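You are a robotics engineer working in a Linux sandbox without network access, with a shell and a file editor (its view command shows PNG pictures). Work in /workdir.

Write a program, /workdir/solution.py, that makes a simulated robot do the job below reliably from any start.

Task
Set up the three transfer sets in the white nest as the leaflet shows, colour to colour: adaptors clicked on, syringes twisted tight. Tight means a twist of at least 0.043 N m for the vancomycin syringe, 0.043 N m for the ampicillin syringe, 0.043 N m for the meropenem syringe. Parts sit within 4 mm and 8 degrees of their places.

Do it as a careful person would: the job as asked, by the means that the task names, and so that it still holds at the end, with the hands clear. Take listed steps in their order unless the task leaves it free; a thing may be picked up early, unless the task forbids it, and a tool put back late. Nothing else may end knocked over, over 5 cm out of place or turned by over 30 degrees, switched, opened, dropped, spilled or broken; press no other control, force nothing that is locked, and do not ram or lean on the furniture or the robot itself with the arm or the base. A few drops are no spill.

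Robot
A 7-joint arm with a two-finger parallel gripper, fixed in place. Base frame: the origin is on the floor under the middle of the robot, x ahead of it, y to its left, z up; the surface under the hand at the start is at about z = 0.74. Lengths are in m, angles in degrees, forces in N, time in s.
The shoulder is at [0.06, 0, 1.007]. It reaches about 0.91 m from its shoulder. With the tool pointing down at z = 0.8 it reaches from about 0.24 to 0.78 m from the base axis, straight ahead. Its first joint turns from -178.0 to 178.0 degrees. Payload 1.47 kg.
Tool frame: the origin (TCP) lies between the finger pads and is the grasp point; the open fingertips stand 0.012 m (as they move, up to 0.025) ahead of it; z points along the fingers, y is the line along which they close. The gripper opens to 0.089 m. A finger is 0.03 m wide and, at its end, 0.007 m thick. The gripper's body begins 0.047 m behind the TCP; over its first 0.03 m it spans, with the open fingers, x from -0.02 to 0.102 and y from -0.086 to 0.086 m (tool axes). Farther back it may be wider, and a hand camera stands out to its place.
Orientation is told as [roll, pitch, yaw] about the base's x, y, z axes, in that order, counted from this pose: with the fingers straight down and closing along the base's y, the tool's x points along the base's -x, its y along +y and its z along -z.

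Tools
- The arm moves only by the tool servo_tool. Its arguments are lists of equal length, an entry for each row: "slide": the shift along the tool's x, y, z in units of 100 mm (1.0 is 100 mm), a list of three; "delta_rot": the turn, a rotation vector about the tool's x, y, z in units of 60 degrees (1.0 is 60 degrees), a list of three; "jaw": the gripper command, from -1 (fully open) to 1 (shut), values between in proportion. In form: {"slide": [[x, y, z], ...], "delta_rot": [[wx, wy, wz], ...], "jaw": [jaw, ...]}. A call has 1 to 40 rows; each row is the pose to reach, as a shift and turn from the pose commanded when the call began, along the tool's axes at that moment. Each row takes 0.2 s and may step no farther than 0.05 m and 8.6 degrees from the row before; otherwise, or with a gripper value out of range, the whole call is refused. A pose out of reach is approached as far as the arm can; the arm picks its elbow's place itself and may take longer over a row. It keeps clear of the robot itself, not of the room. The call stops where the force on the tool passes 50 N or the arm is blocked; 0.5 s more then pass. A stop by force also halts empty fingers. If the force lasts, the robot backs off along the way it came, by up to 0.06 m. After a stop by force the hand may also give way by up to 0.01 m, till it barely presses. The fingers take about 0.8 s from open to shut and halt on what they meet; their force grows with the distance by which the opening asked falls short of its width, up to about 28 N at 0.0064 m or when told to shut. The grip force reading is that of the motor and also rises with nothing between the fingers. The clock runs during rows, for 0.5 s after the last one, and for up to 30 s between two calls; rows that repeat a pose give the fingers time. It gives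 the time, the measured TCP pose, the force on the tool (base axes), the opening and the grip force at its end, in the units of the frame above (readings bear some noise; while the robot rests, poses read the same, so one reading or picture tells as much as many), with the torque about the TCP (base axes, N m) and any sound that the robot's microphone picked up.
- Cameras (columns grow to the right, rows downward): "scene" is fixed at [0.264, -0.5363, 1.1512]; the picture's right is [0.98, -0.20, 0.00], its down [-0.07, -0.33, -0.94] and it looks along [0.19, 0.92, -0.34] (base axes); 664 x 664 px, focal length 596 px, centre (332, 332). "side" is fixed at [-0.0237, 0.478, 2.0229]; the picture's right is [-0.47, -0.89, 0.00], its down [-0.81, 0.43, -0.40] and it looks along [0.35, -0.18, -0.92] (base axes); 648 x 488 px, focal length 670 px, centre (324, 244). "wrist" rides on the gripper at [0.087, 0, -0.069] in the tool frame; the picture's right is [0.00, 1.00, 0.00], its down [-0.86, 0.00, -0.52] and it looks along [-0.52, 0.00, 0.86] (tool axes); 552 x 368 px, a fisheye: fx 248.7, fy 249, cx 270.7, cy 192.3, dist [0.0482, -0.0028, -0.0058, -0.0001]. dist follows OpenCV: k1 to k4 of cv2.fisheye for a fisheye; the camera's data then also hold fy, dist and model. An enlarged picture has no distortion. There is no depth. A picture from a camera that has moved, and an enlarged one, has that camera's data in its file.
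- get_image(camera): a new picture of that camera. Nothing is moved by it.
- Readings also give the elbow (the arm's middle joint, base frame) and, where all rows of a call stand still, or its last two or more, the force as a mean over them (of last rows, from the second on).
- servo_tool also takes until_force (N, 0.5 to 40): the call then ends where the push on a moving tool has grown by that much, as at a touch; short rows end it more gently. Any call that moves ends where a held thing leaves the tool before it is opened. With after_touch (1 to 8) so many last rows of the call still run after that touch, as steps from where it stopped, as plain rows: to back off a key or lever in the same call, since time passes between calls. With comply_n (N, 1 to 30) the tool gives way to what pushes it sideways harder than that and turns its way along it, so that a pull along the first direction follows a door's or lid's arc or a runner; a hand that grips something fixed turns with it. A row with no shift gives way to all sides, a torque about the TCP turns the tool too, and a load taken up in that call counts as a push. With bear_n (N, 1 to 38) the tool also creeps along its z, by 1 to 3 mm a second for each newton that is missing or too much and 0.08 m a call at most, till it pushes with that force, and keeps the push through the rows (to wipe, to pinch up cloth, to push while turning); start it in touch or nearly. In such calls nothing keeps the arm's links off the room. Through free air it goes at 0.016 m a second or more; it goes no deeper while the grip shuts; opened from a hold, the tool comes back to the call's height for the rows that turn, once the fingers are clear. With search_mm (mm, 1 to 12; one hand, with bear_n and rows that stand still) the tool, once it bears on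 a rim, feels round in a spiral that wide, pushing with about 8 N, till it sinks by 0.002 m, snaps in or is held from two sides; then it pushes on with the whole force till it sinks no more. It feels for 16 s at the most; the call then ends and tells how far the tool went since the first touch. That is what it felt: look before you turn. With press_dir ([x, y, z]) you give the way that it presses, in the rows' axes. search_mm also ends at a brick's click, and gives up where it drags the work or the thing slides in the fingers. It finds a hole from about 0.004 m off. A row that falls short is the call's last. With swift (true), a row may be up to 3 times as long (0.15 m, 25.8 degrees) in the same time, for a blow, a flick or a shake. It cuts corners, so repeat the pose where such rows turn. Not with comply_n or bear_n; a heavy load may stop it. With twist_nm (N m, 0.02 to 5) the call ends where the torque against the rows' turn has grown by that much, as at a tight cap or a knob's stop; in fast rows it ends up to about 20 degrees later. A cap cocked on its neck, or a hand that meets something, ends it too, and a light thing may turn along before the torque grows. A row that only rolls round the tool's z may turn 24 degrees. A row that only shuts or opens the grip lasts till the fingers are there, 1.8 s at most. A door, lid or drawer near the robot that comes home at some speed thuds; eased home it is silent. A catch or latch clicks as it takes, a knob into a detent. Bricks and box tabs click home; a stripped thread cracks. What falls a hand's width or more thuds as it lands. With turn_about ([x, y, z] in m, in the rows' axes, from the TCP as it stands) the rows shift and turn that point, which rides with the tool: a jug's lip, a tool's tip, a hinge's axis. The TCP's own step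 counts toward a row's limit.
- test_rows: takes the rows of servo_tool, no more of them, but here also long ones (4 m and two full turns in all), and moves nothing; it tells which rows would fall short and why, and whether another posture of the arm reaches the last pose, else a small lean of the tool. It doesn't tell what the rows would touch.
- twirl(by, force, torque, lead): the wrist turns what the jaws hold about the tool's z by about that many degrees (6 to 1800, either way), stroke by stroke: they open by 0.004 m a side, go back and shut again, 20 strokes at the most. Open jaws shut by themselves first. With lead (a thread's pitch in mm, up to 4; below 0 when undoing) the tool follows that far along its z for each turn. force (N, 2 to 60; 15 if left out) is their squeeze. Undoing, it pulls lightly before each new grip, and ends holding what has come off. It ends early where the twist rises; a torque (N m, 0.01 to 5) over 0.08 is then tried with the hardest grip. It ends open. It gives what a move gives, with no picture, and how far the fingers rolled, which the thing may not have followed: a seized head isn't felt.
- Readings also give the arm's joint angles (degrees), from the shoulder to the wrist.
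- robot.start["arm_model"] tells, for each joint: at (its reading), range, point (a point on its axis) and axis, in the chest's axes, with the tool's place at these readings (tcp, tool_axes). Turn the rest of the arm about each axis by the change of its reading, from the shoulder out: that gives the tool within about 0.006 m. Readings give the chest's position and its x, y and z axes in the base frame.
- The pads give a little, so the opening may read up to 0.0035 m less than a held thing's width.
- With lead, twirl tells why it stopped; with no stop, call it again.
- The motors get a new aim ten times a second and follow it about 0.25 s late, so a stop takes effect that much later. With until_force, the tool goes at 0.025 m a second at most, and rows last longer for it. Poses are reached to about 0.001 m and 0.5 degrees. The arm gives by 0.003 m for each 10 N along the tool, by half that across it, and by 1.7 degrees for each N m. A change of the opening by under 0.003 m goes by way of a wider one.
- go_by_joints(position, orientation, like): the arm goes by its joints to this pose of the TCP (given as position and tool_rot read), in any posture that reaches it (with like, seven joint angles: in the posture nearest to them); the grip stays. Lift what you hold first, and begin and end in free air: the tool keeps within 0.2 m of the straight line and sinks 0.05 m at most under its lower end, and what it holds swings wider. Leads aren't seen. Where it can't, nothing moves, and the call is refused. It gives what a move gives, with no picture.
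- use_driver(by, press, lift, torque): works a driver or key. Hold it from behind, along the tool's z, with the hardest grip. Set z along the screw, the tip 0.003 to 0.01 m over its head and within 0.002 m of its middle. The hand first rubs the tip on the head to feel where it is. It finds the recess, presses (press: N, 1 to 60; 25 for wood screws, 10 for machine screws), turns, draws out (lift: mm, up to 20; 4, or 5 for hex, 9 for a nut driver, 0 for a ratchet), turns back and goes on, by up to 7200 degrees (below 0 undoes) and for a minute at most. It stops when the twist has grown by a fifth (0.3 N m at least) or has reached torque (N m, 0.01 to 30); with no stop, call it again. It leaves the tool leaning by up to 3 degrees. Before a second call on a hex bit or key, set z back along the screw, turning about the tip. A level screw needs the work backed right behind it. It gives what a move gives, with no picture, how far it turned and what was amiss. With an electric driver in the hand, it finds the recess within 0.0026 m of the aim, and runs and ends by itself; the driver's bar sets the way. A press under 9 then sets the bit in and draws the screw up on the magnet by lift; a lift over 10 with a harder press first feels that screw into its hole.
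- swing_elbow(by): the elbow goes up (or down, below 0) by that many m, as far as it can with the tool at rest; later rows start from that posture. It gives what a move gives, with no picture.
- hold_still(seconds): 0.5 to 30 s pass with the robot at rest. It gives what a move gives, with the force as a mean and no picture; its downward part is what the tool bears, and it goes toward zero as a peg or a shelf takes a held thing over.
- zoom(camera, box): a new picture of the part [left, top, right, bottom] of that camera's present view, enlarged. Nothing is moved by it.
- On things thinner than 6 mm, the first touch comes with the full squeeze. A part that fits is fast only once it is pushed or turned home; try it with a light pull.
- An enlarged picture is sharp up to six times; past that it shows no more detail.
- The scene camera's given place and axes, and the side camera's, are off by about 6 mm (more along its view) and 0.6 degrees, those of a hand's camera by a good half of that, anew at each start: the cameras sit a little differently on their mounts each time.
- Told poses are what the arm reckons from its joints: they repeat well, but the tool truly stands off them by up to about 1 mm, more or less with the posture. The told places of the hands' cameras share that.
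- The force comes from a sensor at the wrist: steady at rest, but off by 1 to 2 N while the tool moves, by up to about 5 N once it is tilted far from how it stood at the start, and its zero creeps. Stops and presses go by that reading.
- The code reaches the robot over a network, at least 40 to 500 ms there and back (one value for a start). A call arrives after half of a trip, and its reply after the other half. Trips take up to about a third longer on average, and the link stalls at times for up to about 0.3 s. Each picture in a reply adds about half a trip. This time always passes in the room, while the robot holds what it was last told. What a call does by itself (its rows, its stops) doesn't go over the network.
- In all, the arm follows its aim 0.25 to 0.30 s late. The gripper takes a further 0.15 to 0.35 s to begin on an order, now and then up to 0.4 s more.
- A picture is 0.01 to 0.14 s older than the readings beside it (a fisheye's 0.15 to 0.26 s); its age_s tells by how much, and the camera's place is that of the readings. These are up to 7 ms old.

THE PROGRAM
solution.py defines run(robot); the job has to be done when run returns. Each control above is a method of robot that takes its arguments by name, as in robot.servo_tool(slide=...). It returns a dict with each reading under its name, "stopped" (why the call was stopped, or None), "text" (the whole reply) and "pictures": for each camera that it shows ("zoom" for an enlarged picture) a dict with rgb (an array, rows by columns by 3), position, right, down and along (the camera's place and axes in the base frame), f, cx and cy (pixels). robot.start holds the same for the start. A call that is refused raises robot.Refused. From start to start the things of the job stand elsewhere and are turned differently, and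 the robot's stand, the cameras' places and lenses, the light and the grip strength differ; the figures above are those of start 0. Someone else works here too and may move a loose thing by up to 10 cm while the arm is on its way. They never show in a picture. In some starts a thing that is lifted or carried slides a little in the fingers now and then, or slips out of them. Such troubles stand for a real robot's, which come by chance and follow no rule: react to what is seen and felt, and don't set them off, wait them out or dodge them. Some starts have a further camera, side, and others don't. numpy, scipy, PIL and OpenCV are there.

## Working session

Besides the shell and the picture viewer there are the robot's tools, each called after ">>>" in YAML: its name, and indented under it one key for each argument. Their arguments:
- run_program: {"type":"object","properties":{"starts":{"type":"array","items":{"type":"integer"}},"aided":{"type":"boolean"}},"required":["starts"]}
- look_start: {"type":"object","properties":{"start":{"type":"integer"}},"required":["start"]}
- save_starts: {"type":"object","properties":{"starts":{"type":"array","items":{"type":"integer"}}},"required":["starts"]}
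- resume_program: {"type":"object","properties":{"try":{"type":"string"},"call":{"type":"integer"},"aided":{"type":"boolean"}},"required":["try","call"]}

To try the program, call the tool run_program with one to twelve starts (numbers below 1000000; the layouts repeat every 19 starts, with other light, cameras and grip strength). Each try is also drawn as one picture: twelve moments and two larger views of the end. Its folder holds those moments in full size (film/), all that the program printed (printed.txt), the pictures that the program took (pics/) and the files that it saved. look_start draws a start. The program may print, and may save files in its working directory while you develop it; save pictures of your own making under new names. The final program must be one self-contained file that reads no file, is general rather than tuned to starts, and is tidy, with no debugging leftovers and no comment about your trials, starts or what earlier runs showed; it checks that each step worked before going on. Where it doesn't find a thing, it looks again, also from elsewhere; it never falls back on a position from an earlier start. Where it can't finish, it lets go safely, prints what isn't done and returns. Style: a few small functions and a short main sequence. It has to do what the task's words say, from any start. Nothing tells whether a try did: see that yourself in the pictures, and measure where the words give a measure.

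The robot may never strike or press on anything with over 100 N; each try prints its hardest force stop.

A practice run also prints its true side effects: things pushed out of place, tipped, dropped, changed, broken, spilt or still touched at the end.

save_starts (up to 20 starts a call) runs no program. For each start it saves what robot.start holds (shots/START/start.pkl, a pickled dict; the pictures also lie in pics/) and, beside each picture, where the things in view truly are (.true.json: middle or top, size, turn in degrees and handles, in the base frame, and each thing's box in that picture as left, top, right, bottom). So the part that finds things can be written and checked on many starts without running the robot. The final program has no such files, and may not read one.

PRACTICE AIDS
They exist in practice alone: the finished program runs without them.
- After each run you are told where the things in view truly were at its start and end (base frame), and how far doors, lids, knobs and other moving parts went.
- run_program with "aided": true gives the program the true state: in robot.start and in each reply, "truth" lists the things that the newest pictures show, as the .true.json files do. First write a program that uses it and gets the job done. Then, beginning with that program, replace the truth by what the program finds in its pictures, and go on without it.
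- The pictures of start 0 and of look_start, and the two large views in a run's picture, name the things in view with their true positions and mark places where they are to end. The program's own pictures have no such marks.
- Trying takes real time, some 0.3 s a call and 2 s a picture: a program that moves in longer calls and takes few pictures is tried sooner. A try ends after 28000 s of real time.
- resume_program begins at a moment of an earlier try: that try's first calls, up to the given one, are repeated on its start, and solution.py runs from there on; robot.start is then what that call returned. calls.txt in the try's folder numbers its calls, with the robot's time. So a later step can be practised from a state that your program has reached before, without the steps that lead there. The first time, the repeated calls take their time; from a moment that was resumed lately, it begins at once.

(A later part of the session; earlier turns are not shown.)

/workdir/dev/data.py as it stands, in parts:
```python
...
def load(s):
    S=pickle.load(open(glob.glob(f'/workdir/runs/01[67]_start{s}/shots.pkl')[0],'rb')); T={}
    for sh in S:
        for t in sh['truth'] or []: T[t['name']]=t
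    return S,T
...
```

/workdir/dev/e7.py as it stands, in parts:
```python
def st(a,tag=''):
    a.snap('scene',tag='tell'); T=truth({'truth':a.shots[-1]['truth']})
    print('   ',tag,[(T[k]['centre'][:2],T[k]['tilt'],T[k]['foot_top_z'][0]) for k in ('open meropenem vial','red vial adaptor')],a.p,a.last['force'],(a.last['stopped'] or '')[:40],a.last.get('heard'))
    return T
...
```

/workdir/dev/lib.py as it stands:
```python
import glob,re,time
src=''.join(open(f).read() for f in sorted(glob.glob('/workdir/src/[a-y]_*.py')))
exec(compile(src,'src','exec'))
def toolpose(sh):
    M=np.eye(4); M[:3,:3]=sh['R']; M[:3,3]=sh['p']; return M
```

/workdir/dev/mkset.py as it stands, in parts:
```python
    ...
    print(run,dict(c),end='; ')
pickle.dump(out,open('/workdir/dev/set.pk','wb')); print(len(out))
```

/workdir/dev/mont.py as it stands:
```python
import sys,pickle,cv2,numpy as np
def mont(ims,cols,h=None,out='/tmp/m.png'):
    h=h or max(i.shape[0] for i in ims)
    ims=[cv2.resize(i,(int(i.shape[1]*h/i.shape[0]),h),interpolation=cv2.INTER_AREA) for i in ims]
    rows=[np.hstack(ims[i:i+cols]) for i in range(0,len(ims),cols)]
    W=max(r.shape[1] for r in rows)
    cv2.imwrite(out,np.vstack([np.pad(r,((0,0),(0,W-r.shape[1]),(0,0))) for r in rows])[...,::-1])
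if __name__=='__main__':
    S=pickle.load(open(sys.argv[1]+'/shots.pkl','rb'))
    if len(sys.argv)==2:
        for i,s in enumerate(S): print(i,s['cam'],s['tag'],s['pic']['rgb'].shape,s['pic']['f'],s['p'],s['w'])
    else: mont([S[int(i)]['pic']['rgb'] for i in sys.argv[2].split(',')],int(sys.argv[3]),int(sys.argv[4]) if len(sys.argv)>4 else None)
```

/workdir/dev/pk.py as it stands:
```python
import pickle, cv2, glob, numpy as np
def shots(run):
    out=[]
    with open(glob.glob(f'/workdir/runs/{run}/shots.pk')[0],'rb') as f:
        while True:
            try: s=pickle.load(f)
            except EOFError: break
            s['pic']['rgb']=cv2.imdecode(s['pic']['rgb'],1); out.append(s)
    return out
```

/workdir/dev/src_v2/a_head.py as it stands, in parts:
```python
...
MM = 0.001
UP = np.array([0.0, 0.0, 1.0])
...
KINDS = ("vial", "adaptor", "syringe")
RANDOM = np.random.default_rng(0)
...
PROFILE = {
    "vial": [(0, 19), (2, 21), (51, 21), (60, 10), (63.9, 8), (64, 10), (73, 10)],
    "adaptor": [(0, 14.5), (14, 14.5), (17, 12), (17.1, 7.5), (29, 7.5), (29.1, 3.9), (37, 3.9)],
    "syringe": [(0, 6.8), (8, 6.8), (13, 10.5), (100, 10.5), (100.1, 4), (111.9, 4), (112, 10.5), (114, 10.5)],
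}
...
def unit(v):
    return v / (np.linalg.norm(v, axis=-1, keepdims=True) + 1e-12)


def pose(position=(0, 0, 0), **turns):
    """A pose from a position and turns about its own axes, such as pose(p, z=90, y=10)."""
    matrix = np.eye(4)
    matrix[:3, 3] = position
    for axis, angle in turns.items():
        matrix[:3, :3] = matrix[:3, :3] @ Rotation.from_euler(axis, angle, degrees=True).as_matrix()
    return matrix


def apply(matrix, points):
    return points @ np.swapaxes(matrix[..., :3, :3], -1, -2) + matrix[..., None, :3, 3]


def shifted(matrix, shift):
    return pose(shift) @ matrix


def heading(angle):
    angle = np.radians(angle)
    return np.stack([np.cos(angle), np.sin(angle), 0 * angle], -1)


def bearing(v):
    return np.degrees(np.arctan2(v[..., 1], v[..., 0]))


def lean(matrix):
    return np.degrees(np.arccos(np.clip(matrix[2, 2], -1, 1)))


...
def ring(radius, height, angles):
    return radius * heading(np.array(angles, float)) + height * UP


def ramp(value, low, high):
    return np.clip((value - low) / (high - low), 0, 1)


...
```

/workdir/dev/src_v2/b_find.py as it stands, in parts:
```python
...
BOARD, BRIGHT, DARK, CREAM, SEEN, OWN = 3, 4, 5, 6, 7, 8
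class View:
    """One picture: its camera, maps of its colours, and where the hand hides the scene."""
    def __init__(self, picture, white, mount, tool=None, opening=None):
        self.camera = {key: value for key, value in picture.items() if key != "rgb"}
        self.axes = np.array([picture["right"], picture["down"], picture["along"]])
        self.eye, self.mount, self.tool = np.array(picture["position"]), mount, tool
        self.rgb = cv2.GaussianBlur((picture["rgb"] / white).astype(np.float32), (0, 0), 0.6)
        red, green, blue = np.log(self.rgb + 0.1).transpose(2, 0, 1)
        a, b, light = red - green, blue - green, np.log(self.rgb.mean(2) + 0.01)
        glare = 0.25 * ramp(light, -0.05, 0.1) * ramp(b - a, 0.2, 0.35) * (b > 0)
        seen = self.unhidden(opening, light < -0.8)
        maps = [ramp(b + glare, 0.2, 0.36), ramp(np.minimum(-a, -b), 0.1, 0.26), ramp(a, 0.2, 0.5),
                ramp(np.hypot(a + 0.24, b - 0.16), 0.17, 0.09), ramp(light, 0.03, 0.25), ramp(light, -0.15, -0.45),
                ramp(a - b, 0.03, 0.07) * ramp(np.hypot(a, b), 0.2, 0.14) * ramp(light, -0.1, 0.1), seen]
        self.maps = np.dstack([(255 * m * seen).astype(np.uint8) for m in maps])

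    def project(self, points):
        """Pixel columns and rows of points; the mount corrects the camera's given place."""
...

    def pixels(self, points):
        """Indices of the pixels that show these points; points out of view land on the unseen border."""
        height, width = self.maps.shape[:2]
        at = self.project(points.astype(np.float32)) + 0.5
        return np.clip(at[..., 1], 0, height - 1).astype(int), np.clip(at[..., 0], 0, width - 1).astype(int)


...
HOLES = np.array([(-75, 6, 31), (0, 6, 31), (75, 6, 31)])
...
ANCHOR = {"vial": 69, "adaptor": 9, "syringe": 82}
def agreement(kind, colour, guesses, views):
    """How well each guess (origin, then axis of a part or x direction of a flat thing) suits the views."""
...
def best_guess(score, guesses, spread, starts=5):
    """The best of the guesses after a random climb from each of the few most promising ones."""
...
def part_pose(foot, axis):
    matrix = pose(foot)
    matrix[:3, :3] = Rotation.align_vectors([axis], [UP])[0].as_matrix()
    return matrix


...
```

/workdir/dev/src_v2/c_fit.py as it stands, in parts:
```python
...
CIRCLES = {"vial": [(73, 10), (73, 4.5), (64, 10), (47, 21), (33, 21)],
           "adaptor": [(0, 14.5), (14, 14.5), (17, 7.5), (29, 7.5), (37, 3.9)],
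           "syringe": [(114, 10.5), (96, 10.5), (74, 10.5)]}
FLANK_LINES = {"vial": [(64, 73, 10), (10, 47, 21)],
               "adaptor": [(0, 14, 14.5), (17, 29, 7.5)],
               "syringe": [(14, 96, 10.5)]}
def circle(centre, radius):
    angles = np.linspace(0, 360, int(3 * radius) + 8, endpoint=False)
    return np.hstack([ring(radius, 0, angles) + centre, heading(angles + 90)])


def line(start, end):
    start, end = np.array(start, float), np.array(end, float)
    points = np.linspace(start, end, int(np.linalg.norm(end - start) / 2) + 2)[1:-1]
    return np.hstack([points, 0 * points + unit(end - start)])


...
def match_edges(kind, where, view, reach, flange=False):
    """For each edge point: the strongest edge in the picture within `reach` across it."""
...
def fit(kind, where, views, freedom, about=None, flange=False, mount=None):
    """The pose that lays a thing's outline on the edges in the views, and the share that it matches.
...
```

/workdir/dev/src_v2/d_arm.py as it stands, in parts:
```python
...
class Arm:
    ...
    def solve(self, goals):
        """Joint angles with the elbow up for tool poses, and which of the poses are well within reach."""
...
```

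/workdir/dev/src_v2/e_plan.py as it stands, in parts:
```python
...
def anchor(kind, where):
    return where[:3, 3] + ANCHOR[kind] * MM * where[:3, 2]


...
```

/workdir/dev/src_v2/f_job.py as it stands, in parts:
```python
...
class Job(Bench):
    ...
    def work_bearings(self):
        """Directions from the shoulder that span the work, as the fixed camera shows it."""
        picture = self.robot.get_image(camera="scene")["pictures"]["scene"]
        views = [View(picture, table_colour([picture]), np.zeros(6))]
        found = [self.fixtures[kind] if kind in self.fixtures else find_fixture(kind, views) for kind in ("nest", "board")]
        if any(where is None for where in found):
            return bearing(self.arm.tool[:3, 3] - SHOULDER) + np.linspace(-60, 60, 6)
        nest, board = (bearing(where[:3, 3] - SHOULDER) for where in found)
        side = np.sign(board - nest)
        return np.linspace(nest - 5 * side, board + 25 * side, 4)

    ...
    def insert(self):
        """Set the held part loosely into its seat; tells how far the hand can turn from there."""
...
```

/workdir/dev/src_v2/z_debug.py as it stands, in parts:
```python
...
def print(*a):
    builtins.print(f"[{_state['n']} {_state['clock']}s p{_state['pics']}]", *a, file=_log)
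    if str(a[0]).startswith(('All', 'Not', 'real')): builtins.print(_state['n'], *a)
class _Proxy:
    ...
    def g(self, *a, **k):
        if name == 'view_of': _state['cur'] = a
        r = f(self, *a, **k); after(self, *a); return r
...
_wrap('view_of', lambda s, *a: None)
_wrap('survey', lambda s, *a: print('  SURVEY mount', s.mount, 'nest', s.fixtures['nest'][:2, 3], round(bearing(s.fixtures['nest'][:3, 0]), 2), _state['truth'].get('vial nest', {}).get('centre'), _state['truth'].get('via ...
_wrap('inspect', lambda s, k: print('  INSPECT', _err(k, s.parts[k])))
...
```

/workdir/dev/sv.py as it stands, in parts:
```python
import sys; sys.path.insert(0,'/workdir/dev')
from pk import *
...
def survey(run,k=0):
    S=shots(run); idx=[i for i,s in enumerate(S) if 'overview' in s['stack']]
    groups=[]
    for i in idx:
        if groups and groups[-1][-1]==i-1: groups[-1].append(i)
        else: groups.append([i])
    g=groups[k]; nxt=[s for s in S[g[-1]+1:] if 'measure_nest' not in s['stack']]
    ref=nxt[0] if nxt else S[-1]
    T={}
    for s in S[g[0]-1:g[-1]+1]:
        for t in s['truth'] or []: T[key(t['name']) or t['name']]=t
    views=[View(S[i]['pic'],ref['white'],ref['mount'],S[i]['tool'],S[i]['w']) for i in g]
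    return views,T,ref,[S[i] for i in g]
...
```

```bash
cd /workdir; export OMP_NUM_THREADS=1 OPENBLAS_NUM_THREADS=1; cat > dev/st.py <<'E'
import sys,os; sys.path.insert(0,'/workdir/dev')
from sv import *
SET=pickle.load(open('/workdir/dev/set.pk','rb'))
def mk(s,override=True,mount=None):
    pic=dict(s['pic'],rgb=cv2.imdecode(s['pic']['rgb'],1))
    if override:
        c,t=s['first']; pic['position']=apply(s['tool']@np.linalg.inv(t),np.array([c['position']]))[0]
    return View(pic,s['white'],s['mount'].copy() if mount is None else mount,s['tool'],s['w'])
def triples():
    for a,b,c in zip(SET,SET[1:],SET[2:]):
        if [x['what'] for x in (a,b,c)]==['inspect','inspect','take'] and a['cur'][0]==c['cur'][0]:
            k=c['cur'][0]
            if k in a['T'] and np.abs(np.subtract(a['T'][k]['centre'],c['T'][k]['centre'])).max()<0.002: yield k,(a,b,c)
E
cat > dev/ba.py <<'E'
from st import *
import lib
OV=int(sys.argv[1])
runs=sorted({s['run'] for s in SET}); mounts={r:[s for s in SET if s['run']==r and s['what']!='measure_nest'][0]['mount'].copy() for r in runs}
# dims
names=[];d0=[]
for k in KINDS:
    for i,c in enumerate(CIRCLES[k]): names+=[(k,'c',i,'h'),(k,'c',i,'r')]; d0+=list(c)
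    for i,c in enumerate(FLANK_LINES[k]): names+=[(k,'f',i,'r')]; d0+=[c[2]]
names+=[('fl','h'),('fl','l'),('fl','w'),('n','hr'),('n','hy'),('n','hx'),('n','ly'),('n','ll'),('n','lw'),('n','z')]; d0+=[100,36,21,21.75,6,75,-28,62,16,31]
d0=np.array(d0,float); ix={n:i for i,n in enumerate(names)}
def sens(kind,L):
    """d(local)/d(dims) in m per mm"""
    J=np.zeros((len(L),3,len(d0))); P=L/MM; rad=unit(P*[1,1,0]); r=np.hypot(P[:,0],P[:,1]); done=np.zeros(len(L),bool)
    if kind=='nest':
        col=np.round(P[:,0]/75); q=P-np.stack([col*75,6+0*col,31+0*col],1); hole=np.abs(np.hypot(q[:,0],q[:,1])-21.75)<1e-3
        J[:,2,ix['n','z']]=1; J[:,0,ix['n','hx']]=col; J[hole,:,ix['n','hr']]=unit(q[hole]); J[hole,1,ix['n','hy']]=1
        J[~hole,1,ix['n','ly']]=1; J[~hole,0,ix['n','ll']]=q[~hole,0]/62; J[~hole,1,ix['n','lw']]=(P[~hole,1]+28)/16
        return J*MM
    if kind=='syringe':
        m=np.abs(P[:,2]-100)<1e-6; J[m,2,ix['fl','h']]=1; J[m,0,ix['fl','l']]=P[m,0]/36; J[m,1,ix['fl','w']]=P[m,1]/21; done|=m
    for i,(h,rr) in enumerate(CIRCLES[kind]):
        m=(np.abs(P[:,2]-h)<1e-6)&(np.abs(r-rr)<1e-3)&~done; J[m,2,ix[kind,'c',i,'h']]=1; J[m,:,ix[kind,'c',i,'r']]=rad[m]; done|=m
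    for i,(lo,hi,rr) in enumerate(FLANK_LINES[kind]):
        m=(P[:,2]>lo)&(P[:,2]<hi)&(np.abs(r-rr)<1e-3)&~done; J[m,:,ix[kind,'f',i,'r']]=rad[m]; done|=m
    return J*MM
cases=[]
for k,tr in triples():
    t=tr[2]['T'][k]
    if t['tilt']>1 or t['foot_top_z'][0]>0.748: continue
    V=[mk(s,OV,mounts[s['run']]) for s in tr]; W,sh=fit(k[0],tr[2]['cur'][1],V,(2,2,2,4,4,4*(k[0]=='syringe')),flange=k[0]=='syringe')
    if sh<0.45: continue
    M=[match_edges(k[0],W,v,0.0015,k[0]=='syringe') for v in V]
    for v in V: v.rgb=v.maps=None
    cases.append(dict(kind=k[0],W=W,V=V,M=M,run=tr[0]['run'],z=0.740 if t['foot_top_z'][0]<0.743 else 0.746,S=[sens(k[0],m[0]) for m in M],xy=t['centre'][:2]))
for r in runs:
    tr=[s for s in SET if s['run']==r and s['what']=='measure_nest'][:3]; V=[mk(s,OV,mounts[r]) for s in tr]
    W,sh=fit('nest',tr[0]['fixtures']['nest'],V,(8,8,0,0,0,3)); M=[match_edges('nest',W,v,0.002) for v in V]
    for v in V: v.rgb=v.maps=None
    cases.append(dict(kind='nest',W=W,V=V,M=M,run=r,z=0.74,S=[sens('nest',m[0]) for m in M],xy=tr[0]['T']['vial nest']['centre'][:2]))
print(collections.Counter(c['kind'] for c in cases))
nd=len(d0); N=nd+6*len(runs)+6*len(cases); x=np.zeros(N); m0={r:m.copy() for r,m in mounts.items()}; SC=np.repeat([1e-3,0.01],3)
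def PW(c,p):
    C=pose(p[:3]*MM); C[:3,:3]=Rotation.from_rotvec(p[3:]*0.01).as_matrix(); return c['W']@C
def res(c,y):
    mounts[c['run']][:]=m0[c['run']]+y[nd:nd+6]*SC; W=PW(c,y[nd+6:])
    e=np.concatenate([((v.project(apply(W,m[0]+S@y[:nd]))-m[1])*m[2]).sum(1) for v,m,S in zip(c['V'],c['M'],c['S'])])/MM
    return e,np.array([(W[2,3]-c['z'])/MM/0.5,W[0,2]/0.002,W[1,2]/0.002,y[-1]*0.01,*((W[:2,3]-c['xy'])/MM/0.6)])
for it in range(8):
    H=np.zeros((N,N)); g=np.zeros(N); E=[]
    for j,c in enumerate(cases):
        id_=np.r_[:nd,nd+6*runs.index(c['run'])+np.arange(6),nd+6*len(runs)+6*j+np.arange(6)]; y=x[id_]
        e,p=res(c,y); w=np.concatenate([m[3] for m in c['M']]); tw=np.sqrt(w/(1+(e/0.25)**2))/0.6; E.append(np.abs(e[w>0.5])); r=np.r_[e*tw,p]
        J=np.zeros((len(r),len(y)))
        for a in range(len(y)):
            if a<nd and not any(S[:,:,a].any() for S in c['S']): continue
            y2=y.copy(); y2[a]+=0.01; e2,p2=res(c,y2); J[:,a]=(np.r_[e2*tw,p2]-r)/0.01
        H[np.ix_(id_,id_)]+=J.T@J; g[id_]+=J.T@r
    pr=np.r_[np.full(nd,1.0),np.full(N-nd,0.02)]; x-=np.linalg.solve(H+np.diag(pr),g+pr*x)
    print(it,np.round(np.percentile(np.concatenate(E),[50,75,90]),3),end=' ')
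print()
if OV:
    print(' '.join(f"{'.'.join(map(str,n))}={a:g}{b:+.2f}" for n,a,b in zip(names,d0,x[:nd])))
    for i,r in enumerate(runs): print(r[-2:],x[nd+6*i:nd+6*i+6].round(2),end=' ')
    pickle.dump({r:m0[r]+x[nd+6*i:nd+6*i+6]*SC for i,r in enumerate(runs)},open('/workdir/dev/mounts.pk','wb'))
E
cd dev; (python3 ba.py 0 > /tmp/ba0.txt 2>&1 &) ; python3 ba.py 1; sleep 10; echo; cat /tmp/ba0.txt
```

```text
Counter({'vial': 32, 'adaptor': 29, 'syringe': 29, 'nest': 12})
0 [0.3   0.525 0.9  ] 1 [0.14  0.299 0.566] 2 [0.117 0.242 0.506] 3 [0.108 0.221 0.495] 4 [0.103 0.212 0.498] 5 [0.102 0.209 0.498] 6 [0.101 0.207 0.496] 7 [0.1   0.206 0.49 ] 
vial.c.0.h=73-0.80 vial.c.0.r=10+0.12 vial.c.1.h=73+0.39 vial.c.1.r=4.5-0.02 vial.c.2.h=64+0.74 vial.c.2.r=10+0.14 vial.c.3.h=47+0.81 vial.c.3.r=21+0.15 vial.c.4.h=33+1.57 vial.c.4.r=21+0.08 vial.f.0.r=10+0.07 vial.f.1.r=21-0.00 adaptor.c.0.h=0+0.64 adaptor.c.0.r=14.5+0.06 adaptor.c.1.h=14+0.28 adaptor.c.1.r=14.5+0.06 adaptor.c.2.h=17-0.42 adaptor.c.2.r=7.5+0.10 adaptor.c.3.h=29-0.65 adaptor.c.3.r=7.5+0.07 adaptor.c.4.h=37-0.84 adaptor.c.4.r=3.9-0.07 adaptor.f.0.r=14.5+0.12 adaptor.f.1.r=7.5+0.04 syringe.c.0.h=114-0.14 syringe.c.0.r=10.5+0.23 syringe.c.1.h=96-0.57 syringe.c.1.r=10.5+0.22 syringe.c.2.h=74-0.73 syringe.c.2.r=10.5+0.10 syringe.f.0.r=10.5+0.02 fl.h=100-0.58 fl.l=36+0.47 fl.w=21+0.42 n.hr=21.75+0.01 n.hy=6+0.47 n.hx=75+0.23 n.ly=-28+0.40 n.ll=62+0.34 n.lw=16-0.20 n.z=31+0.24
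t2 [-0.2   1.75  0.54  0.41  0.19 -0.34] t5 [-0.36  0.53  0.96  0.43  0.21 -0.45] 19 [-0.01 -0.13  0.84 -0.04  0.08 -0.51] 20 [-0.1  -0.08  1.65  0.21  0.03  0.37] 22 [ 0.15  1.23  0.46  0.17 -0.06  0.16] 23 [ 0.26  0.63  1.18  0.34 -0.09  0.09] 24 [-0.47  0.06  1.1  -0.05  0.59 -0.41] 25 [ 0.18  0.83  0.77  0.11 -0.22  0.43] 26 [ 0.07  0.56  1.07  0.1   0.2  -0.19] 27 [-1.4   0.67  0.41 -0.03  0.82 -0.68] 28 [-0.88 -0.08  1.13 -0.05  0.05  0.14] 29 [ 0.31 -0.56  1.13 -0.08 -0.11  0.23] 
Counter({'vial': 32, 'adaptor': 30, 'syringe': 29, 'nest': 12})
0 [0.15  0.375 0.675] 1 [0.117 0.253 0.541] 2 [0.109 0.227 0.522] 3 [0.105 0.214 0.524] 4 [0.102 0.209 0.528] 5 [0.101 0.207 0.534] 6 [0.101 0.206 0.537] 7 [0.1   0.205 0.54 ] 
```

```bash
cd /workdir/dev; export OMP_NUM_THREADS=1 OPENBLAS_NUM_THREADS=1; cat > t7.py <<'E'
from sv import *
mounts=pickle.load(open('mounts.pk','rb')); ims=[]
for r in ['019_start22','019_start24','019_start28']:
    S=shots(r); s=[s for s in S if 'overview' in s['stack']][9]; v=View(s['pic'],S[20]['white'],mounts[r],s['tool'],s['w'])
    c=v.project(apply(s['tool'],np.array([[0.0,0,0.012]])))[0]; k=7; n=500
    M=np.array([[1/k,0,c[0]-n/2/k],[0,1/k,c[1]-n/2/k]])
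    im=cv2.warpAffine((255*(s['pic']['rgb']/255)**0.6).astype(np.uint8),M,(n,n),flags=cv2.INTER_CUBIC|cv2.WARP_INVERSE_MAP)
    P=np.concatenate([line((15,-7,25),(15,7,25)),line((15,7,25),(15,7,10)),line((15,-7,25),(15,-7,10)),line((15,13,10),(15,13,-10)),line((15,-13,10),(15,-13,-10))])[:,:3]*MM
    for p in (v.project(apply(s['tool'],P))-c)*k+n/2: cv2.circle(im,tuple(int(round(x)) for x in p),2,(255,255,0),-1)
    ims.append(im); print(s['w'])
mont(ims,3)
E
python3 t7.py
```

```text
0.0
0.0
0.0
```

View /tmp/m.png

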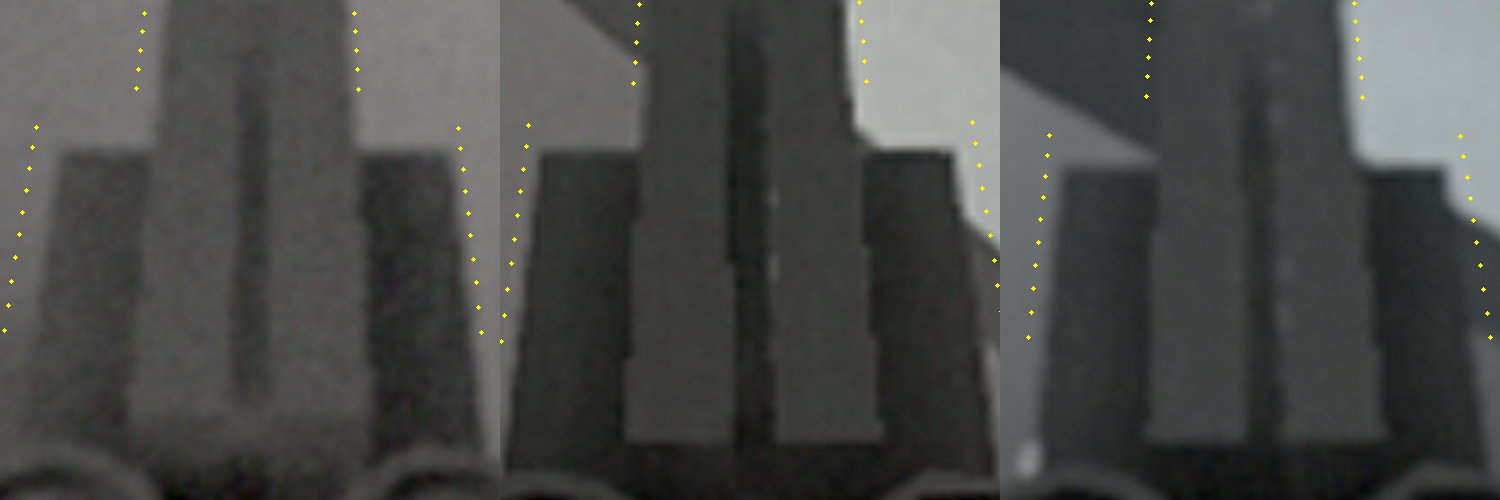

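```bash
cd /workdir/dev; export OMP_NUM_THREADS=1 OPENBLAS_NUM_THREADS=1; cat > t7.py <<'E'
from sv import *
mounts=pickle.load(open('mounts.pk','rb')); acc=[]
Y,Z=np.meshgrid(np.arange(-20,20,0.1),np.arange(32,-18,-0.1)); P=np.stack([12+0*Y,Y,Z],-1)*MM
for r in mounts:
    S=shots(r); o=[]
    for s in [s for s in S if 'overview' in s['stack']][:12]:
        c0=[t for t in S if t['pic'].get('model')=='fisheye'][0]
        pic=dict(s['pic'],position=apply(s['tool']@np.linalg.inv(c0['tool']),np.array([c0['pic']['position']]))[0])
        v=View(pic,S[20]['white'],mounts[r],s['tool'],s['w']); at=v.project(apply(s['tool'],P.reshape(-1,3))).reshape(*Y.shape,2).astype(np.float32)
        o.append(cv2.remap(v.rgb.mean(2),at[...,0],at[...,1],cv2.INTER_CUBIC))
    m=np.mean(o,0); acc.append(m)
    def edge(prof,ax):
        g=np.abs(np.gradient(prof)); i=g.argmax(); w=g[max(i-8,0):i+9]**3; return (ax[max(i-8,0):i+9]*w).sum()/w.sum()
    y=Y[0]; z=Z[:,0]; R=lambda a,b:(z>a)&(z<b); C=lambda a,b:(y>a)&(y<b)
    sy=lambda za,zb,a,b:edge(m[R(za,zb)][:,C(a,b)].mean(0),y[C(a,b)]); sz=lambda ya,yb,a,b:edge(m[R(a,b)][:,C(ya,yb)].mean(1),z[R(a,b)])
    print(r[-2:],np.round([sy(10,12,-10,-3),sy(10,12,3,10),sy(17,19,-10,-3),sy(17,19,3,10),sy(0,2,-16,-9),sy(0,2,9,16),sy(-6,-4,-16,-9),sy(-6,-4,9,16),sz(-10.5,-8.5,0,10),sz(8.5,10.5,0,10),sz(-4,4,18,30)],2))
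im=np.clip(np.mean(acc,0)**0.7*255,0,255).astype(np.uint8); im=np.dstack([im]*3)
for k in range(20,500,100): im[k,::4]=(255,255,0)
for k in range(0,400,100): im[::4,k]=(255,255,0)
mont([im],1)
E
python3 t7.py
```

```text
t2 [ -6.12   6.54  -6.13   6.55 -12.58  12.24 -12.59  12.26   8.59   8.4
  26.29]
t5 [ -5.92   6.67  -5.97   6.64 -12.42  12.32 -12.39  12.34   8.29   8.03
  26.92]
19 [ -6.18   6.54  -6.1    6.54 -12.36  12.31 -12.38  12.32   8.26   7.89
  26.81]
20 [ -6.68   6.28  -6.7    6.16 -12.58  12.31 -12.54  12.34   9.1    9.
  27.85]
22 [ -6.17   6.58  -6.19   6.42 -12.02  12.57 -12.08  12.62   8.26   8.22
  26.33]
23 [ -6.76   6.01  -6.73   6.08 -12.46  12.26 -12.44  12.27   8.7    8.79
  26.24]
24 [ -6.19   6.73  -6.11   6.67 -12.18  12.53 -12.25  12.56   8.69   8.46
  26.74]
25 [ -6.3    6.57  -6.39   6.47 -12.43  12.45 -12.43  12.42   8.82   8.62
  26.23]
26 [ -6.29   6.45  -6.21   6.61 -12.17  12.61 -12.1   12.63   7.9    7.6
  26.61]
27 [ -6.28   6.27  -6.24   6.34 -11.93  12.69 -11.97  12.71   8.75   8.39
  27.05]
28 [ -6.31   6.36  -6.38   6.27 -12.67  12.11 -12.7   12.14   8.33   8.5
  26.18]
29 [ -6.62   6.07  -6.56   6.13 -12.49  12.14 -12.44  12.19   8.02   8.1
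  25.8 ]
```

View /tmp/m.png

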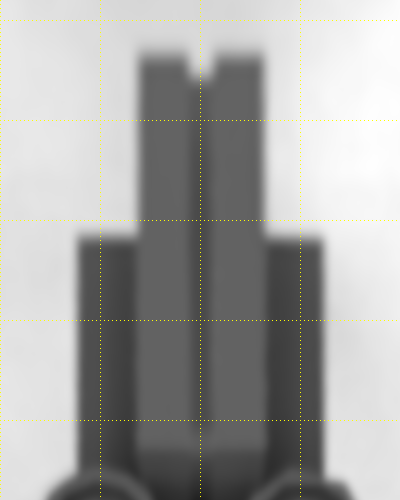

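```bash
cd /workdir/dev; export OMP_NUM_THREADS=1 OPENBLAS_NUM_THREADS=1; sed -i "s/np.full(N-nd,0.02)\];/np.full(N-nd,0.02)]; pr[[ix['n','hx'],ix['n','z']]]=1e7;/" ba.py; python3 ba.py 1; python3 t7.py | tr -d '\n' | sed 's/\]/\n/g' | awk '{for(i=3;i<=NF;i++) s[i]+=$i; n++} END{for(i=3;i<=13;i++) printf "%.2f ", s[i]/n}'
```

```text
Counter({'vial': 32, 'adaptor': 29, 'syringe': 29, 'nest': 12})
0 [0.3   0.525 0.9  ] 1 [0.14  0.3   0.566] 2 [0.117 0.242 0.504] 3 [0.108 0.22  0.494] 4 [0.104 0.212 0.497] 5 [0.102 0.209 0.496] 6 [0.101 0.208 0.495] 7 [0.101 0.207 0.489] 
vial.c.0.h=73-0.91 vial.c.0.r=10+0.08 vial.c.1.h=73+0.27 vial.c.1.r=4.5-0.04 vial.c.2.h=64+0.65 vial.c.2.r=10+0.11 vial.c.3.h=47+0.77 vial.c.3.r=21+0.08 vial.c.4.h=33+1.57 vial.c.4.r=21+0.01 vial.f.0.r=10+0.04 vial.f.1.r=21-0.07 adaptor.c.0.h=0+0.61 adaptor.c.0.r=14.5+0.02 adaptor.c.1.h=14+0.21 adaptor.c.1.r=14.5+0.01 adaptor.c.2.h=17-0.49 adaptor.c.2.r=7.5+0.07 adaptor.c.3.h=29-0.75 adaptor.c.3.r=7.5+0.05 adaptor.c.4.h=37-0.96 adaptor.c.4.r=3.9-0.08 adaptor.f.0.r=14.5+0.08 adaptor.f.1.r=7.5+0.02 syringe.c.0.h=114-0.29 syringe.c.0.r=10.5+0.20 syringe.c.1.h=96-0.65 syringe.c.1.r=10.5+0.19 syringe.c.2.h=74-0.77 syringe.c.2.r=10.5+0.07 syringe.f.0.r=10.5-0.01 fl.h=100-0.69 fl.l=36+0.35 fl.w=21+0.34 n.hr=21.75-0.06 n.hy=6+0.45 n.hx=75+0.00 n.ly=-28+0.49 n.ll=62+0.16 n.lw=16-0.25 n.z=31+0.00
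t2 [-0.25  1.73 -0.17  0.35  0.21 -0.36] t5 [-0.39  0.51  0.19  0.35  0.21 -0.42] 19 [-0.02 -0.1   0.1  -0.08  0.08 -0.51] 20 [-0.09 -0.11  0.95  0.15  0.03  0.38] 22 [ 0.19  1.27 -0.23  0.14 -0.07  0.17] 23 [ 0.26  0.58  0.52  0.27 -0.09  0.09] 24 [-0.47  0.05  0.4  -0.1   0.59 -0.4 ] 25 [ 0.13  0.79  0.12  0.06 -0.2   0.38] 26 [ 0.07  0.55  0.34  0.05  0.21 -0.21] 27 [-1.45  0.75 -0.34 -0.05  0.85 -0.74] 28 [-0.9  -0.1   0.41 -0.1   0.05  0.13] 29 [ 0.33 -0.55  0.44 -0.12 -0.12  0.24] -6.29 6.40 -6.27 6.38 -12.30 12.33 -12.30 12.35 8.78 8.64 26.84 
```

```bash
cd /workdir; cat > src/c_fit.py <<'E'

# ---------------------------------------------------------------- measuring things by their edges

# Edges of the round parts: circles as (height, radius) and flanks as (from, to, radius).
CIRCLES = {"vial": [(72.1, 10.1), (73.3, 4.5), (64.6, 10.1), (47.8, 21.1), (34.6, 21)],
           "adaptor": [(0.6, 14.5), (14.2, 14.5), (16.5, 7.6), (28.3, 7.5), (36, 3.8)],
           "syringe": [(113.7, 10.7), (95.4, 10.7), (73.2, 10.6)]}
FLANK_LINES = {"vial": [(64, 73, 10), (10, 47, 21)],
               "adaptor": [(0, 14, 14.6), (17, 29, 7.5)],
               "syringe": [(14, 96, 10.5)]}
FLANGE = 99.3

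# Circles (height, radius) on the parts that have the set's colour, and circles that have no colour.
COLOURED = {"vial": [(73.2, 7), (68.5, 10.2)], "adaptor": [(4, 14.7), (10, 14.7), (17.2, 10.5)],
            "syringe": [(77, 10.7), (92, 10.7)]}
PLAIN = {"vial": [(73.2, 2.5), (61, 13.5)], "adaptor": [(23, 7.7), (29.2, 5.7), (33, 4.1), (37.2, 2)],
         "syringe": [(114.2, 7), (60, 10.7)]}


def circle(centre, radius):
    angles = np.linspace(0, 360, int(3 * radius) + 8, endpoint=False)
    return np.hstack([ring(radius, 0, angles) + centre, heading(angles + 90)])


def circles(table):
    return [circle(height * UP, radius) for height, radius in table]


def line(start, end):
    start, end = np.array(start, float), np.array(end, float)
    points = np.linspace(start, end, int(np.linalg.norm(end - start) / 2) + 2)[1:-1]
    return np.hstack([points, 0 * points + unit(end - start)])


def rectangle(centre, length, width):
    corners = np.array([(-1, -1, 0), (1, -1, 0), (1, 1, 0), (-1, 1, 0)]) * [length / 2, width / 2, 0] + centre
    return [line(corners[i - 1], corners[i]) for i in range(4)]


FIXED_EDGES = {
    "nest": [circle(hole, 21.7) for hole in HOLES] + [e for x in HOLES[:, 0] for e in rectangle((x, -28, 31), 62.2, 15.8)],
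    "shut fingers": [line((12, side * y0, z0), (12, side * y1, z1)) for side in (-1, 1) for y0, z0, y1, z1 in
                     [(6.33, 9, 6.33, 26), (12.32, -6, 12.32, 8), (6.5, 8.7, 12.5, 8.7), (1, 26.8, 6, 26.8)]],
}


def shown(kind, where, view, curves):
    """The points of a thing's curves that a view shows, and their tangents, in the thing's frame."""
    curves = np.concatenate(curves)
    if kind in KINDS:
        eye = apply(np.linalg.inv(where), view.eye[None])[0] / MM
        ray = curves[:, None, :3] + unit(eye - curves[:, :3])[:, None] * np.arange(2, 90, 1.5)[:, None]
        inside = np.hypot(ray[..., 0], ray[..., 1]) < np.interp(ray[..., 2], *np.array(PROFILE[kind]).T, 0, 0) - 0.3
        if kind == "syringe":
            inside |= (np.abs(ray - 98.2 * UP) < [18, 10.5, 1]).all(-1)
        curves = curves[~inside.any(1)]
    if kind != "shut fingers":
        curves = curves[view.maps[view.pixels(apply(where, curves[:, :3] * MM)) + (SEEN,)] > 0]
    return curves[:, :3] * MM, curves[:, 3:]


def outline(kind, where, view, flange):
    """A thing's edge points in its own frame, their pixels, and the pixel steps for a metre across the edges."""
    if kind in KINDS:
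        eye = apply(np.linalg.inv(where), view.eye[None])[0] / MM
        curves = circles(CIRCLES[kind]) + rectangle(FLANGE * UP, 36.3, 21.3) * (flange and kind == "syringe")
        for low, high, radius in FLANK_LINES[kind]:
            graze = np.degrees(np.arccos(min(radius / np.hypot(*eye[:2]), 1)))
            curves += [line(p + low * UP, p + high * UP) for p in ring(radius, 0, bearing(eye) + np.array([graze, -graze]))]
    local, tangent = shown(kind, where, view, curves if kind in KINDS else FIXED_EDGES[kind])
    points = apply(where, local)
    at = view.project(points)
    normal = unit(view.project(apply(where, local + 0.1 * MM * tangent)) - at)[:, ::-1] * [1, -1]
    return local, at, normal * view.camera["f"] / np.linalg.norm(points - view.eye, axis=1)[:, None]


def contrast(view, spots, step):
    """How much the picture changes over these spots, from a step before them to a step after."""
    if not len(spots):
        return spots[..., 0]
    before, after = (cv2.remap(view.rgb, (spots + way * step).astype(np.float32), None, cv2.INTER_LINEAR,
                               borderMode=cv2.BORDER_REPLICATE) for way in (-1, 1))
    change = (after - before) / (0.4 + (after + before).mean(2, keepdims=True) / 2)
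    return np.linalg.norm(3 * change - 2.4 * change.mean(2, keepdims=True), axis=2)


def match_edges(kind, where, view, reach, flange=True):
    """For each edge point: the strongest edge in the picture within `reach` across it."""
    local, at, across = outline(kind, where, view, flange)
    offsets = np.linspace(-reach, reach, 41)
    strength = contrast(view, at[:, None] + across[:, None] * offsets[:, None], 1.2 * unit(across)[:, None])
    best = (strength * np.exp(-(offsets / reach) ** 2)).argmax(1)
    weight = ramp(strength[np.arange(len(best)), best] - strength.min(1), 0.025, 0.15)
    return local, at + across * offsets[best, None], across / (across ** 2).sum(1, keepdims=True), weight


def edge_votes(kind, where, view):
    """For each edge point: near 1 if the picture changes across it and not along it, about 0 by chance."""
    local, at, across = outline(kind, where, view, True)
    along = across[:, None, ::-1] * [1, -1]
    spots = at[:, None] + along * np.linspace(-0.6, 0.6, 5)[:, None] * MM
    over, beside = ((contrast(view, spots, 0.45 * MM * step) ** 2).mean(1) for step in (across[:, None], along))
    return (over - beside) / (over + beside + 0.03 ** 2), local


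def edge_support(kind, where, views):
    votes = np.concatenate([edge_votes(kind, where, view)[0] for view in views])
    return votes.sum() / (len(votes) + 10)


def colour_support(kind, colour, where, views):
    """The lesser of two shares: of a part's coloured points, and of its plain points, that look so."""
    shares = []
    for table, wanted in ((COLOURED, 255), (PLAIN, 0)):
        points = [apply(where, shown(kind, where, view, circles(table[kind]))[0]) for view in views]
        values = np.concatenate([view.maps[view.pixels(p) + (colour,)] for view, p in zip(views, points)])
        shares.append(1 - np.abs(values / 255 - wanted / 255).sum() / (len(values) + 6))
    return min(shares)


def support(key, where, views):
    """How well the edges and the colours in the views bear out a part at this pose."""
    return edge_support(key[0], where, views) * ramp(colour_support(*key, where, views), 0.2, 0.6)


def fit(kind, where, views, freedom, about=None, flange=True, hand=None):
    """The pose that lays a thing's outline on the edges in the views.

    `freedom` tells how far it may shift along (mm) and turn about the axes of the frame `about`.
    With `hand`, views of the shut fingers, the camera's mount is corrected too.
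    """
    about = where if about is None else about
    scale = np.concatenate([np.array(freedom[:3]) * MM, np.radians(freedom[3:])])

    def sights(x):
        change = pose(x[:3] * scale[:3])
        change[:3, :3] = Rotation.from_rotvec(x[3:6] * scale[3:]).as_matrix()
        now = about @ change @ np.linalg.inv(about) @ where
        if hand:
            views[0].mount[:] = x[6:] * np.repeat([0.003, 0.006], 3)
        fingers = [("shut fingers", view.tool, view) for view in hand] if hand and reach < 0.0028 else []
        return [(kind, now, view) for view in views] + fingers

    def misses(x):
        return np.concatenate([((view.project(apply(now, local)) - target) * across).sum(1)
                               for (_, now, view), (local, target, across, _) in zip(sights(x), matches)])

    x = np.zeros(12 if hand else 6)
    for reach in np.array([8, 6, 4] * (kind == "nest") + [3, 2.5, 2, 1.5, 1, 1]) * MM:
        matches = [match_edges(*sight, reach, flange) for sight in sights(x)]
        weight = np.concatenate([m[3] for m in matches])
        for _ in range(2):
            trust = np.sqrt(weight / (1 + (misses(x) / (0.3 * reach)) ** 2)) / (0.8 * MM)
            x = least_squares(lambda y: np.concatenate([misses(y) * trust, y]), x, max_nfev=3).x
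    return sights(x)[0][1]


def with_flange(where, views):
    """A syringe's pose, turned so that its x lies along the finger flange."""
    def strength(turned):
        matches = [match_edges("syringe", turned, view, 0.8 * MM) for view in views]
        return np.concatenate([weight[local[:, 2] == FLANGE * MM] for local, _, _, weight in matches] + [[0]]).mean()

    return max((where @ pose(z=angle) for angle in range(0, 180, 5)), key=strength)


def refit(key, starts, views, freedom, about=None):
    """The best of the fits from several starting poses, and its support."""
    fits = [fit(key[0], start, views, freedom, start @ pose(ANCHOR[key[0]] * MM * UP) if about is None else about)
            for start in starts]
    return max(((where, support(key, where, views)) for where in fits), key=lambda pair: pair[1])


def measure_part(key, rough, views):
    """A part's exact pose from close views, and its support."""
    kind, height = key[0], ANCHOR[key[0]] * MM

    def score(guesses):
        axis = unit(guesses[:, 3:])
        return agreement(*key, np.hstack([guesses[:, :3] - height * axis, axis]), views)

    start = np.concatenate([anchor(kind, rough), rough[:3, 2]])
    guess = best_guess(score, start[None], np.array([0.002] * 3 + [0.03] * 3), 1)[1]
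    starts = [rough, part_pose(guess[:3] - height * unit(guess[3:]), unit(guess[3:]))]
    starts += [part_pose(guess[:3] - height * UP, UP)] * bool(lean(rough) < 25)
    if kind == "syringe":
        starts = [with_flange(fit(kind, s, views, (4, 4, 4, 10, 10, 0), s @ pose(height * UP), False), views) for s in starts]
    return refit(key, starts, views, (3, 3, 3, 8, 8, 8 * (kind == "syringe")))
E
python3 - <<'E'
import re
p='/workdir/src/b_find.py'; s=open(p).read()
s=s.replace('''        maps = [ramp(b + glare, 0.2, 0.36), ramp(np.minimum(-a, -b), 0.1, 0.26), ramp(a, 0.2, 0.5),
''','''        maps = [ramp(b + glare, 0.14, 0.26) * ramp(b + 0.5 * a + glare, 0.07, 0.14) * ramp(a, 0.15, 0.05),
                ramp(np.minimum(-a, -b), 0.1, 0.26), ramp(a, 0.2, 0.5),
''')
s=s.replace('''    def pixels(self, points):''','''    def without(self, points):
        """Leave out what a thing with these points hides."""
        cv2.fillConvexPoly(self.maps, cv2.convexHull(self.project(points).clip(-9999, 9999).astype(np.int32)), [0] * 4)
        return self

    def pixels(self, points):''') if False else s
open(p,'w').write(s)
E
cat > dev/b1.py <<'E'
from st import *
import lib
# calibration with the fingers
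BA=pickle.load(open('mounts.pk','rb')); new={}
for r in BA:
    tr=[s for s in SET if s['run']==r and s['what']=='measure_nest'][:3]; m=np.zeros(6); V=[mk(s,True,m) for s in tr]
    S=shots(r); c,t=tr[0]['first']
    H=[View(dict(s['pic'],position=apply(s['tool']@np.linalg.inv(t),np.array([c['position']]))[0]),tr[0]['white'],m,s['tool'],s['w']) for s in [s for s in S if 'overview' in s['stack']][:12]]
    t0=time.time(); W=fit('nest',tr[0]['fixtures']['nest'],V,(8,8,0,0,0,3),hand=H[::2]); new[r]=m.copy()
    old=[s for s in SET if s['run']==r and s['what']!='measure_nest'][0]['mount']
    def off(m,z):
        d=m-BA[r]; return (d[:3]+np.cross(d[3:],[0,0,z]))*1000
    print(r,'sup %.2f %.2f'%(edge_support('nest',W,V),edge_support('shut fingers',H[0].tool,H[:1])),'new',off(m,0.12).round(1),off(m,0.18).round(1),'old',off(old,0.12).round(1),off(old,0.18).round(1),'%.1fs'%(time.time()-t0))
pickle.dump(new,open('mounts2.pk','wb'))
E
cd dev; export OMP_NUM_THREADS=1 OPENBLAS_NUM_THREADS=1; python3 b1.py
```

```text
018_start2 sup 0.96 0.78 new [ 0.1  0.1 -0.4] [ 0.   0.3 -0.4] old [-0.  -1.3  0.2] [-0.1 -1.1  0.2] 0.2s
018_start5 sup 0.94 0.73 new [ 0.3  0.2 -0.1] [-0.   0.2 -0.1] old [ 0.1 -0.1 -0.2] [ 0.   0.1 -0.2] 0.2s
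019_start19 sup 0.95 0.79 new [0.2 0.2 0.1] [-0.   0.1  0.1] old [-0.1  0.  -0.1] [-0.1 -0.  -0.1] 0.2s
019_start20 sup 0.92 0.78 new [-0.  -0.2 -0.8] [ 0.3  0.4 -0.8] old [ 0.1  0.3 -1. ] [ 0.   0.4 -1. ] 0.2s
019_start22 sup 0.96 0.78 new [0.1 0.2 0.1] [0.1 0.1 0.1] old [-0.1 -1.1  0.2] [-0.1 -1.   0.2] 0.2s
019_start23 sup 0.92 0.78 new [-0.2  0.2 -0.1] [-0.   0.3 -0.1] old [-0.2 -0.3 -0.5] [-0.1 -0.1 -0.5] 0.2s
019_start24 sup 0.94 0.78 new [ 0.3  0.1 -0.2] [ 0.1  0.2 -0.2] old [-0.2 -0.2 -0.4] [-0.6 -0.2 -0.4] 0.2s
019_start25 sup 0.95 0.76 new [-0.1  0.1 -0.2] [ 0.   0.2 -0.2] old [ 0.1 -0.7 -0.1] [ 0.2 -0.7 -0.1] 0.2s
019_start26 sup 0.95 0.77 new [ 0.3  0.4 -0.3] [ 0.1  0.3 -0.3] old [-0.3 -0.5 -0.3] [-0.4 -0.5 -0.3] 0.2s
019_start27 sup 0.95 0.78 new [0.4 0.  0.4] [ 0.1 -0.   0.4] old [ 0.4 -0.8  0.3] [-0.1 -0.8  0.3] 0.3s
019_start28 sup 0.95 0.79 new [-0.1  0.3 -0.2] [-0.1  0.3 -0.2] old [ 0.8 -0.  -0.4] [ 0.8 -0.1 -0.4] 0.2s
019_start29 sup 0.96 0.78 new [-0.2  0.4 -0. ] [-0.1  0.3 -0. ] old [-0.2  0.4 -0.4] [-0.1  0.3 -0.4] 0.2s
```

```bash
cd /workdir/dev; export OMP_NUM_THREADS=1 OPENBLAS_NUM_THREADS=1; sed -i "s/s\['mount'\].copy() if mount is None else mount/M2[s['run']] if mount is None else mount/; s/^def mk/M2=pickle.load(open('\/workdir\/dev\/mounts2.pk','rb'))\ndef mk/" st.py; cat > b2.py <<'E'
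from st import *
def err(k,W,t): return (W[:3,3]+W[:3,2]*PROFILE[k[0]][-1][0]/2000-t['centre'])*1000
R=collections.defaultdict(list)
def rec(tag,k,W,V,s): R[k[0],tag].append((support(k,W,V),edge_support(k[0],W,V),colour_support(*k,W,V),s['run'][-2:]+':'+str(s['i'])))
seen=set()
for n,(a,b) in enumerate(zip(SET,SET[1:])):
    if a['what']!='inspect' or b['what']!='inspect' or a['i'] in {i for r,i in seen if r==a['run']}: continue
    seen|={(a['run'],a['i']),(a['run'],b['i'])}
    if a['run']=='019_start23' and a['i']>95: continue
    if n%2!=int(sys.argv[1]): continue
    k,rough=a['cur']; V=[mk(a),mk(b)]; W,sup=measure_part(k,rough,V); t=b['T'].get(k)
    e=np.linalg.norm(err(k,W,t)) if t else 99
    rec('pair ok' if e<3 else 'pair wrong',k,W,V,a)
    if e>=3: print('wrong',a['run'],a['i'],k,round(e),round(sup,2),t and t['tilt'],round(lean(W)),np.linalg.norm(err(k,rough,t)).round() if t else None); continue
    R[k[0],'err'].append(err(k,W,t))
    for kk in KINDS:
        if kk!=k[0]:
            st=W@pose((ANCHOR[k[0]]-ANCHOR[kk])*MM*UP); W2,_=measure_part((kk,k[1]),st,V); rec('not '+k[0],(kk,k[1]),W2,V,a)
    c=SET[n+2]
    if c['what']=='take' and np.abs(np.subtract(c['T'][k]['centre'],t['centre'])).max()<0.002:
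        v=mk(c); W3,_=refit(k,[W],V+[v],(2,2,2,4,4,4*(k[0]=='syringe'))); rec('hover',k,W3,[v],c); R[k[0],'err3'].append(err(k,W3,t))
        for d in (3,6,12): rec(f'hover off',k,shifted(W3,heading(RANDOM.uniform(0,360))*d*MM),[v],c)
    elif c['what']=='take': v=mk(c); W3,_=refit(k,[W],V+[v],(2,2,2,4,4,4*(k[0]=='syringe'))); rec('hover moved',k,W3,[v],c)
pickle.dump(dict(R),open(f'/tmp/b2_{sys.argv[1]}.pk','wb'))
E
cat > b2s.py <<'E'
import pickle,collections,numpy as np
R=collections.defaultdict(list)
for i in (0,1):
    for k,v in pickle.load(open(f'/tmp/b2_{i}.pk','rb')).items(): R[k]+=v
for k in sorted(R):
    v=R[k]
    if k[1].startswith('err'): v=np.array(v); print(k,len(v),'mean',v.mean(0).round(2),'sd',v.std(0).round(2),'max',np.abs(v).max(0).round(1)); continue
    pos=k[1] in('pair ok','hover'); v.sort(reverse=not pos)
    print(k,len(v),'med %.2f'%np.median([x[0] for x in v]),' | '.join('%.2f=%.2f,%.2f %s'%x for x in v[:3]))
E
(python3 b2.py 0 > /tmp/o0 2>&1 &); time python3 b2.py 1; sleep 15; cat /tmp/o0; python3 b2s.py
```

```text
wrong 019_start19 117 ('syringe', 0) 511 0.07 0 4 508.0
wrong 019_start20 89 ('adaptor', 0) 257 0.04 96 4 259.0
wrong 019_start27 40 ('vial', 2) 6 0.22 20 35 12.0
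wrong 019_start27 112 ('vial', 0) 9 0.0 90 84 14.0
wrong 019_start28 107 ('syringe', 0) 193 0.18 0 22 190.0
wrong 019_start20 117 ('syringe', 0) 200 0.03 0 104 199.0
wrong 019_start29 26 ('vial', 1) 414 0.05 13 76 412.0
('adaptor', 'err') 33 mean [ 0.24  0.02 -0.02] sd [0.53 0.49 0.28] max [1.6 1.3 1. ]
('adaptor', 'err3') 33 mean [ 0.22 -0.01  0.  ] sd [0.5  0.51 0.33] max [1.7 1.3 1.1]
('adaptor', 'hover') 33 med 0.79 0.40=0.64,0.45 t2:36 | 0.72=0.72,0.83 26:38 | 0.74=0.74,0.84 23:41
('adaptor', 'hover off') 99 med 0.11 0.42=0.42,0.62 26:43 | 0.39=0.49,0.52 25:39 | 0.39=0.49,0.52 22:33
('adaptor', 'not syringe') 40 med 0.04 0.08=0.09,0.57 29:74 | 0.06=0.18,0.34 23:71 | 0.06=0.17,0.34 t2:62
('adaptor', 'not vial') 51 med 0.03 0.08=0.15,0.40 25:21 | 0.05=0.11,0.37 28:43 | 0.04=0.09,0.39 t5:19
('adaptor', 'pair ok') 33 med 0.82 0.78=0.78,0.89 20:96 | 0.80=0.80,0.93 25:32 | 0.80=0.80,0.89 t2:50
('adaptor', 'pair wrong') 1 med 0.04 0.04=0.07,0.40 20:89
('syringe', 'err') 40 mean [ 0.31 -0.11 -0.41] sd [0.57 0.55 0.31] max [1.4 1.5 1.4]
('syringe', 'err3') 30 mean [ 0.35  0.06 -0.35] sd [0.57 0.49 0.23] max [1.4 1.5 0.8]
('syringe', 'hover') 30 med 0.78 0.55=0.55,1.00 20:103 | 0.69=0.69,1.00 28:65 | 0.69=0.69,1.00 28:81
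('syringe', 'hover off') 90 med 0.01 0.29=0.29,1.00 28:81 | 0.25=0.50,0.40 28:97 | 0.24=0.26,0.57 19:72
('syringe', 'not adaptor') 33 med 0.10 0.22=0.22,0.83 20:91 | 0.18=0.18,0.87 29:52 | 0.17=0.17,0.73 19:65
('syringe', 'not vial') 51 med 0.19 0.31=0.31,0.77 27:22 | 0.26=0.26,0.65 29:21 | 0.25=0.25,0.60 23:16
('syringe', 'pair ok') 40 med 0.83 0.75=0.75,0.91 29:74 | 0.76=0.76,0.93 20:101 | 0.78=0.78,0.91 t2:59
('syringe', 'pair wrong') 3 med 0.07 0.18=0.18,0.61 28:107 | 0.07=0.12,0.43 19:117 | 0.03=0.03,0.78 20:117
('vial', 'err') 51 mean [ 0.44  0.01 -0.09] sd [0.6  0.57 0.48] max [1.9 1.6 2.3]
('vial', 'err3') 47 mean [ 0.36  0.06 -0.01] sd [0.54 0.49 0.44] max [1.6 1.1 1. ]
('vial', 'hover') 47 med 0.79 0.41=0.82,0.40 26:23 | 0.59=0.59,0.91 20:18 | 0.66=0.66,0.78 27:94
('vial', 'hover moved') 1 med 0.00 -0.00=-0.00,0.11 19:18
('vial', 'hover off') 141 med 0.08 0.47=0.47,0.85 20:18 | 0.47=0.47,0.78 25:28 | 0.44=0.44,0.78 t2:26
('vial', 'not adaptor') 33 med 0.09 0.20=0.21,0.58 29:57 | 0.18=0.18,0.67 20:42 | 0.15=0.19,0.51 20:91
('vial', 'not syringe') 40 med 0.08 0.17=0.17,0.59 19:70 | 0.14=0.14,0.59 t2:62 | 0.14=0.18,0.50 28:95
('vial', 'pair ok') 51 med 0.82 0.14=0.20,0.48 27:22 | 0.69=0.69,0.87 27:96 | 0.69=0.69,0.88 27:92
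('vial', 'pair wrong') 3 med 0.05 0.22=0.22,0.69 27:40 | 0.05=0.06,0.57 29:26 | 0.00=0.10,0.12 27:112
real	1m7.919s
user	1m7.208s
sys	0m0.263s
```

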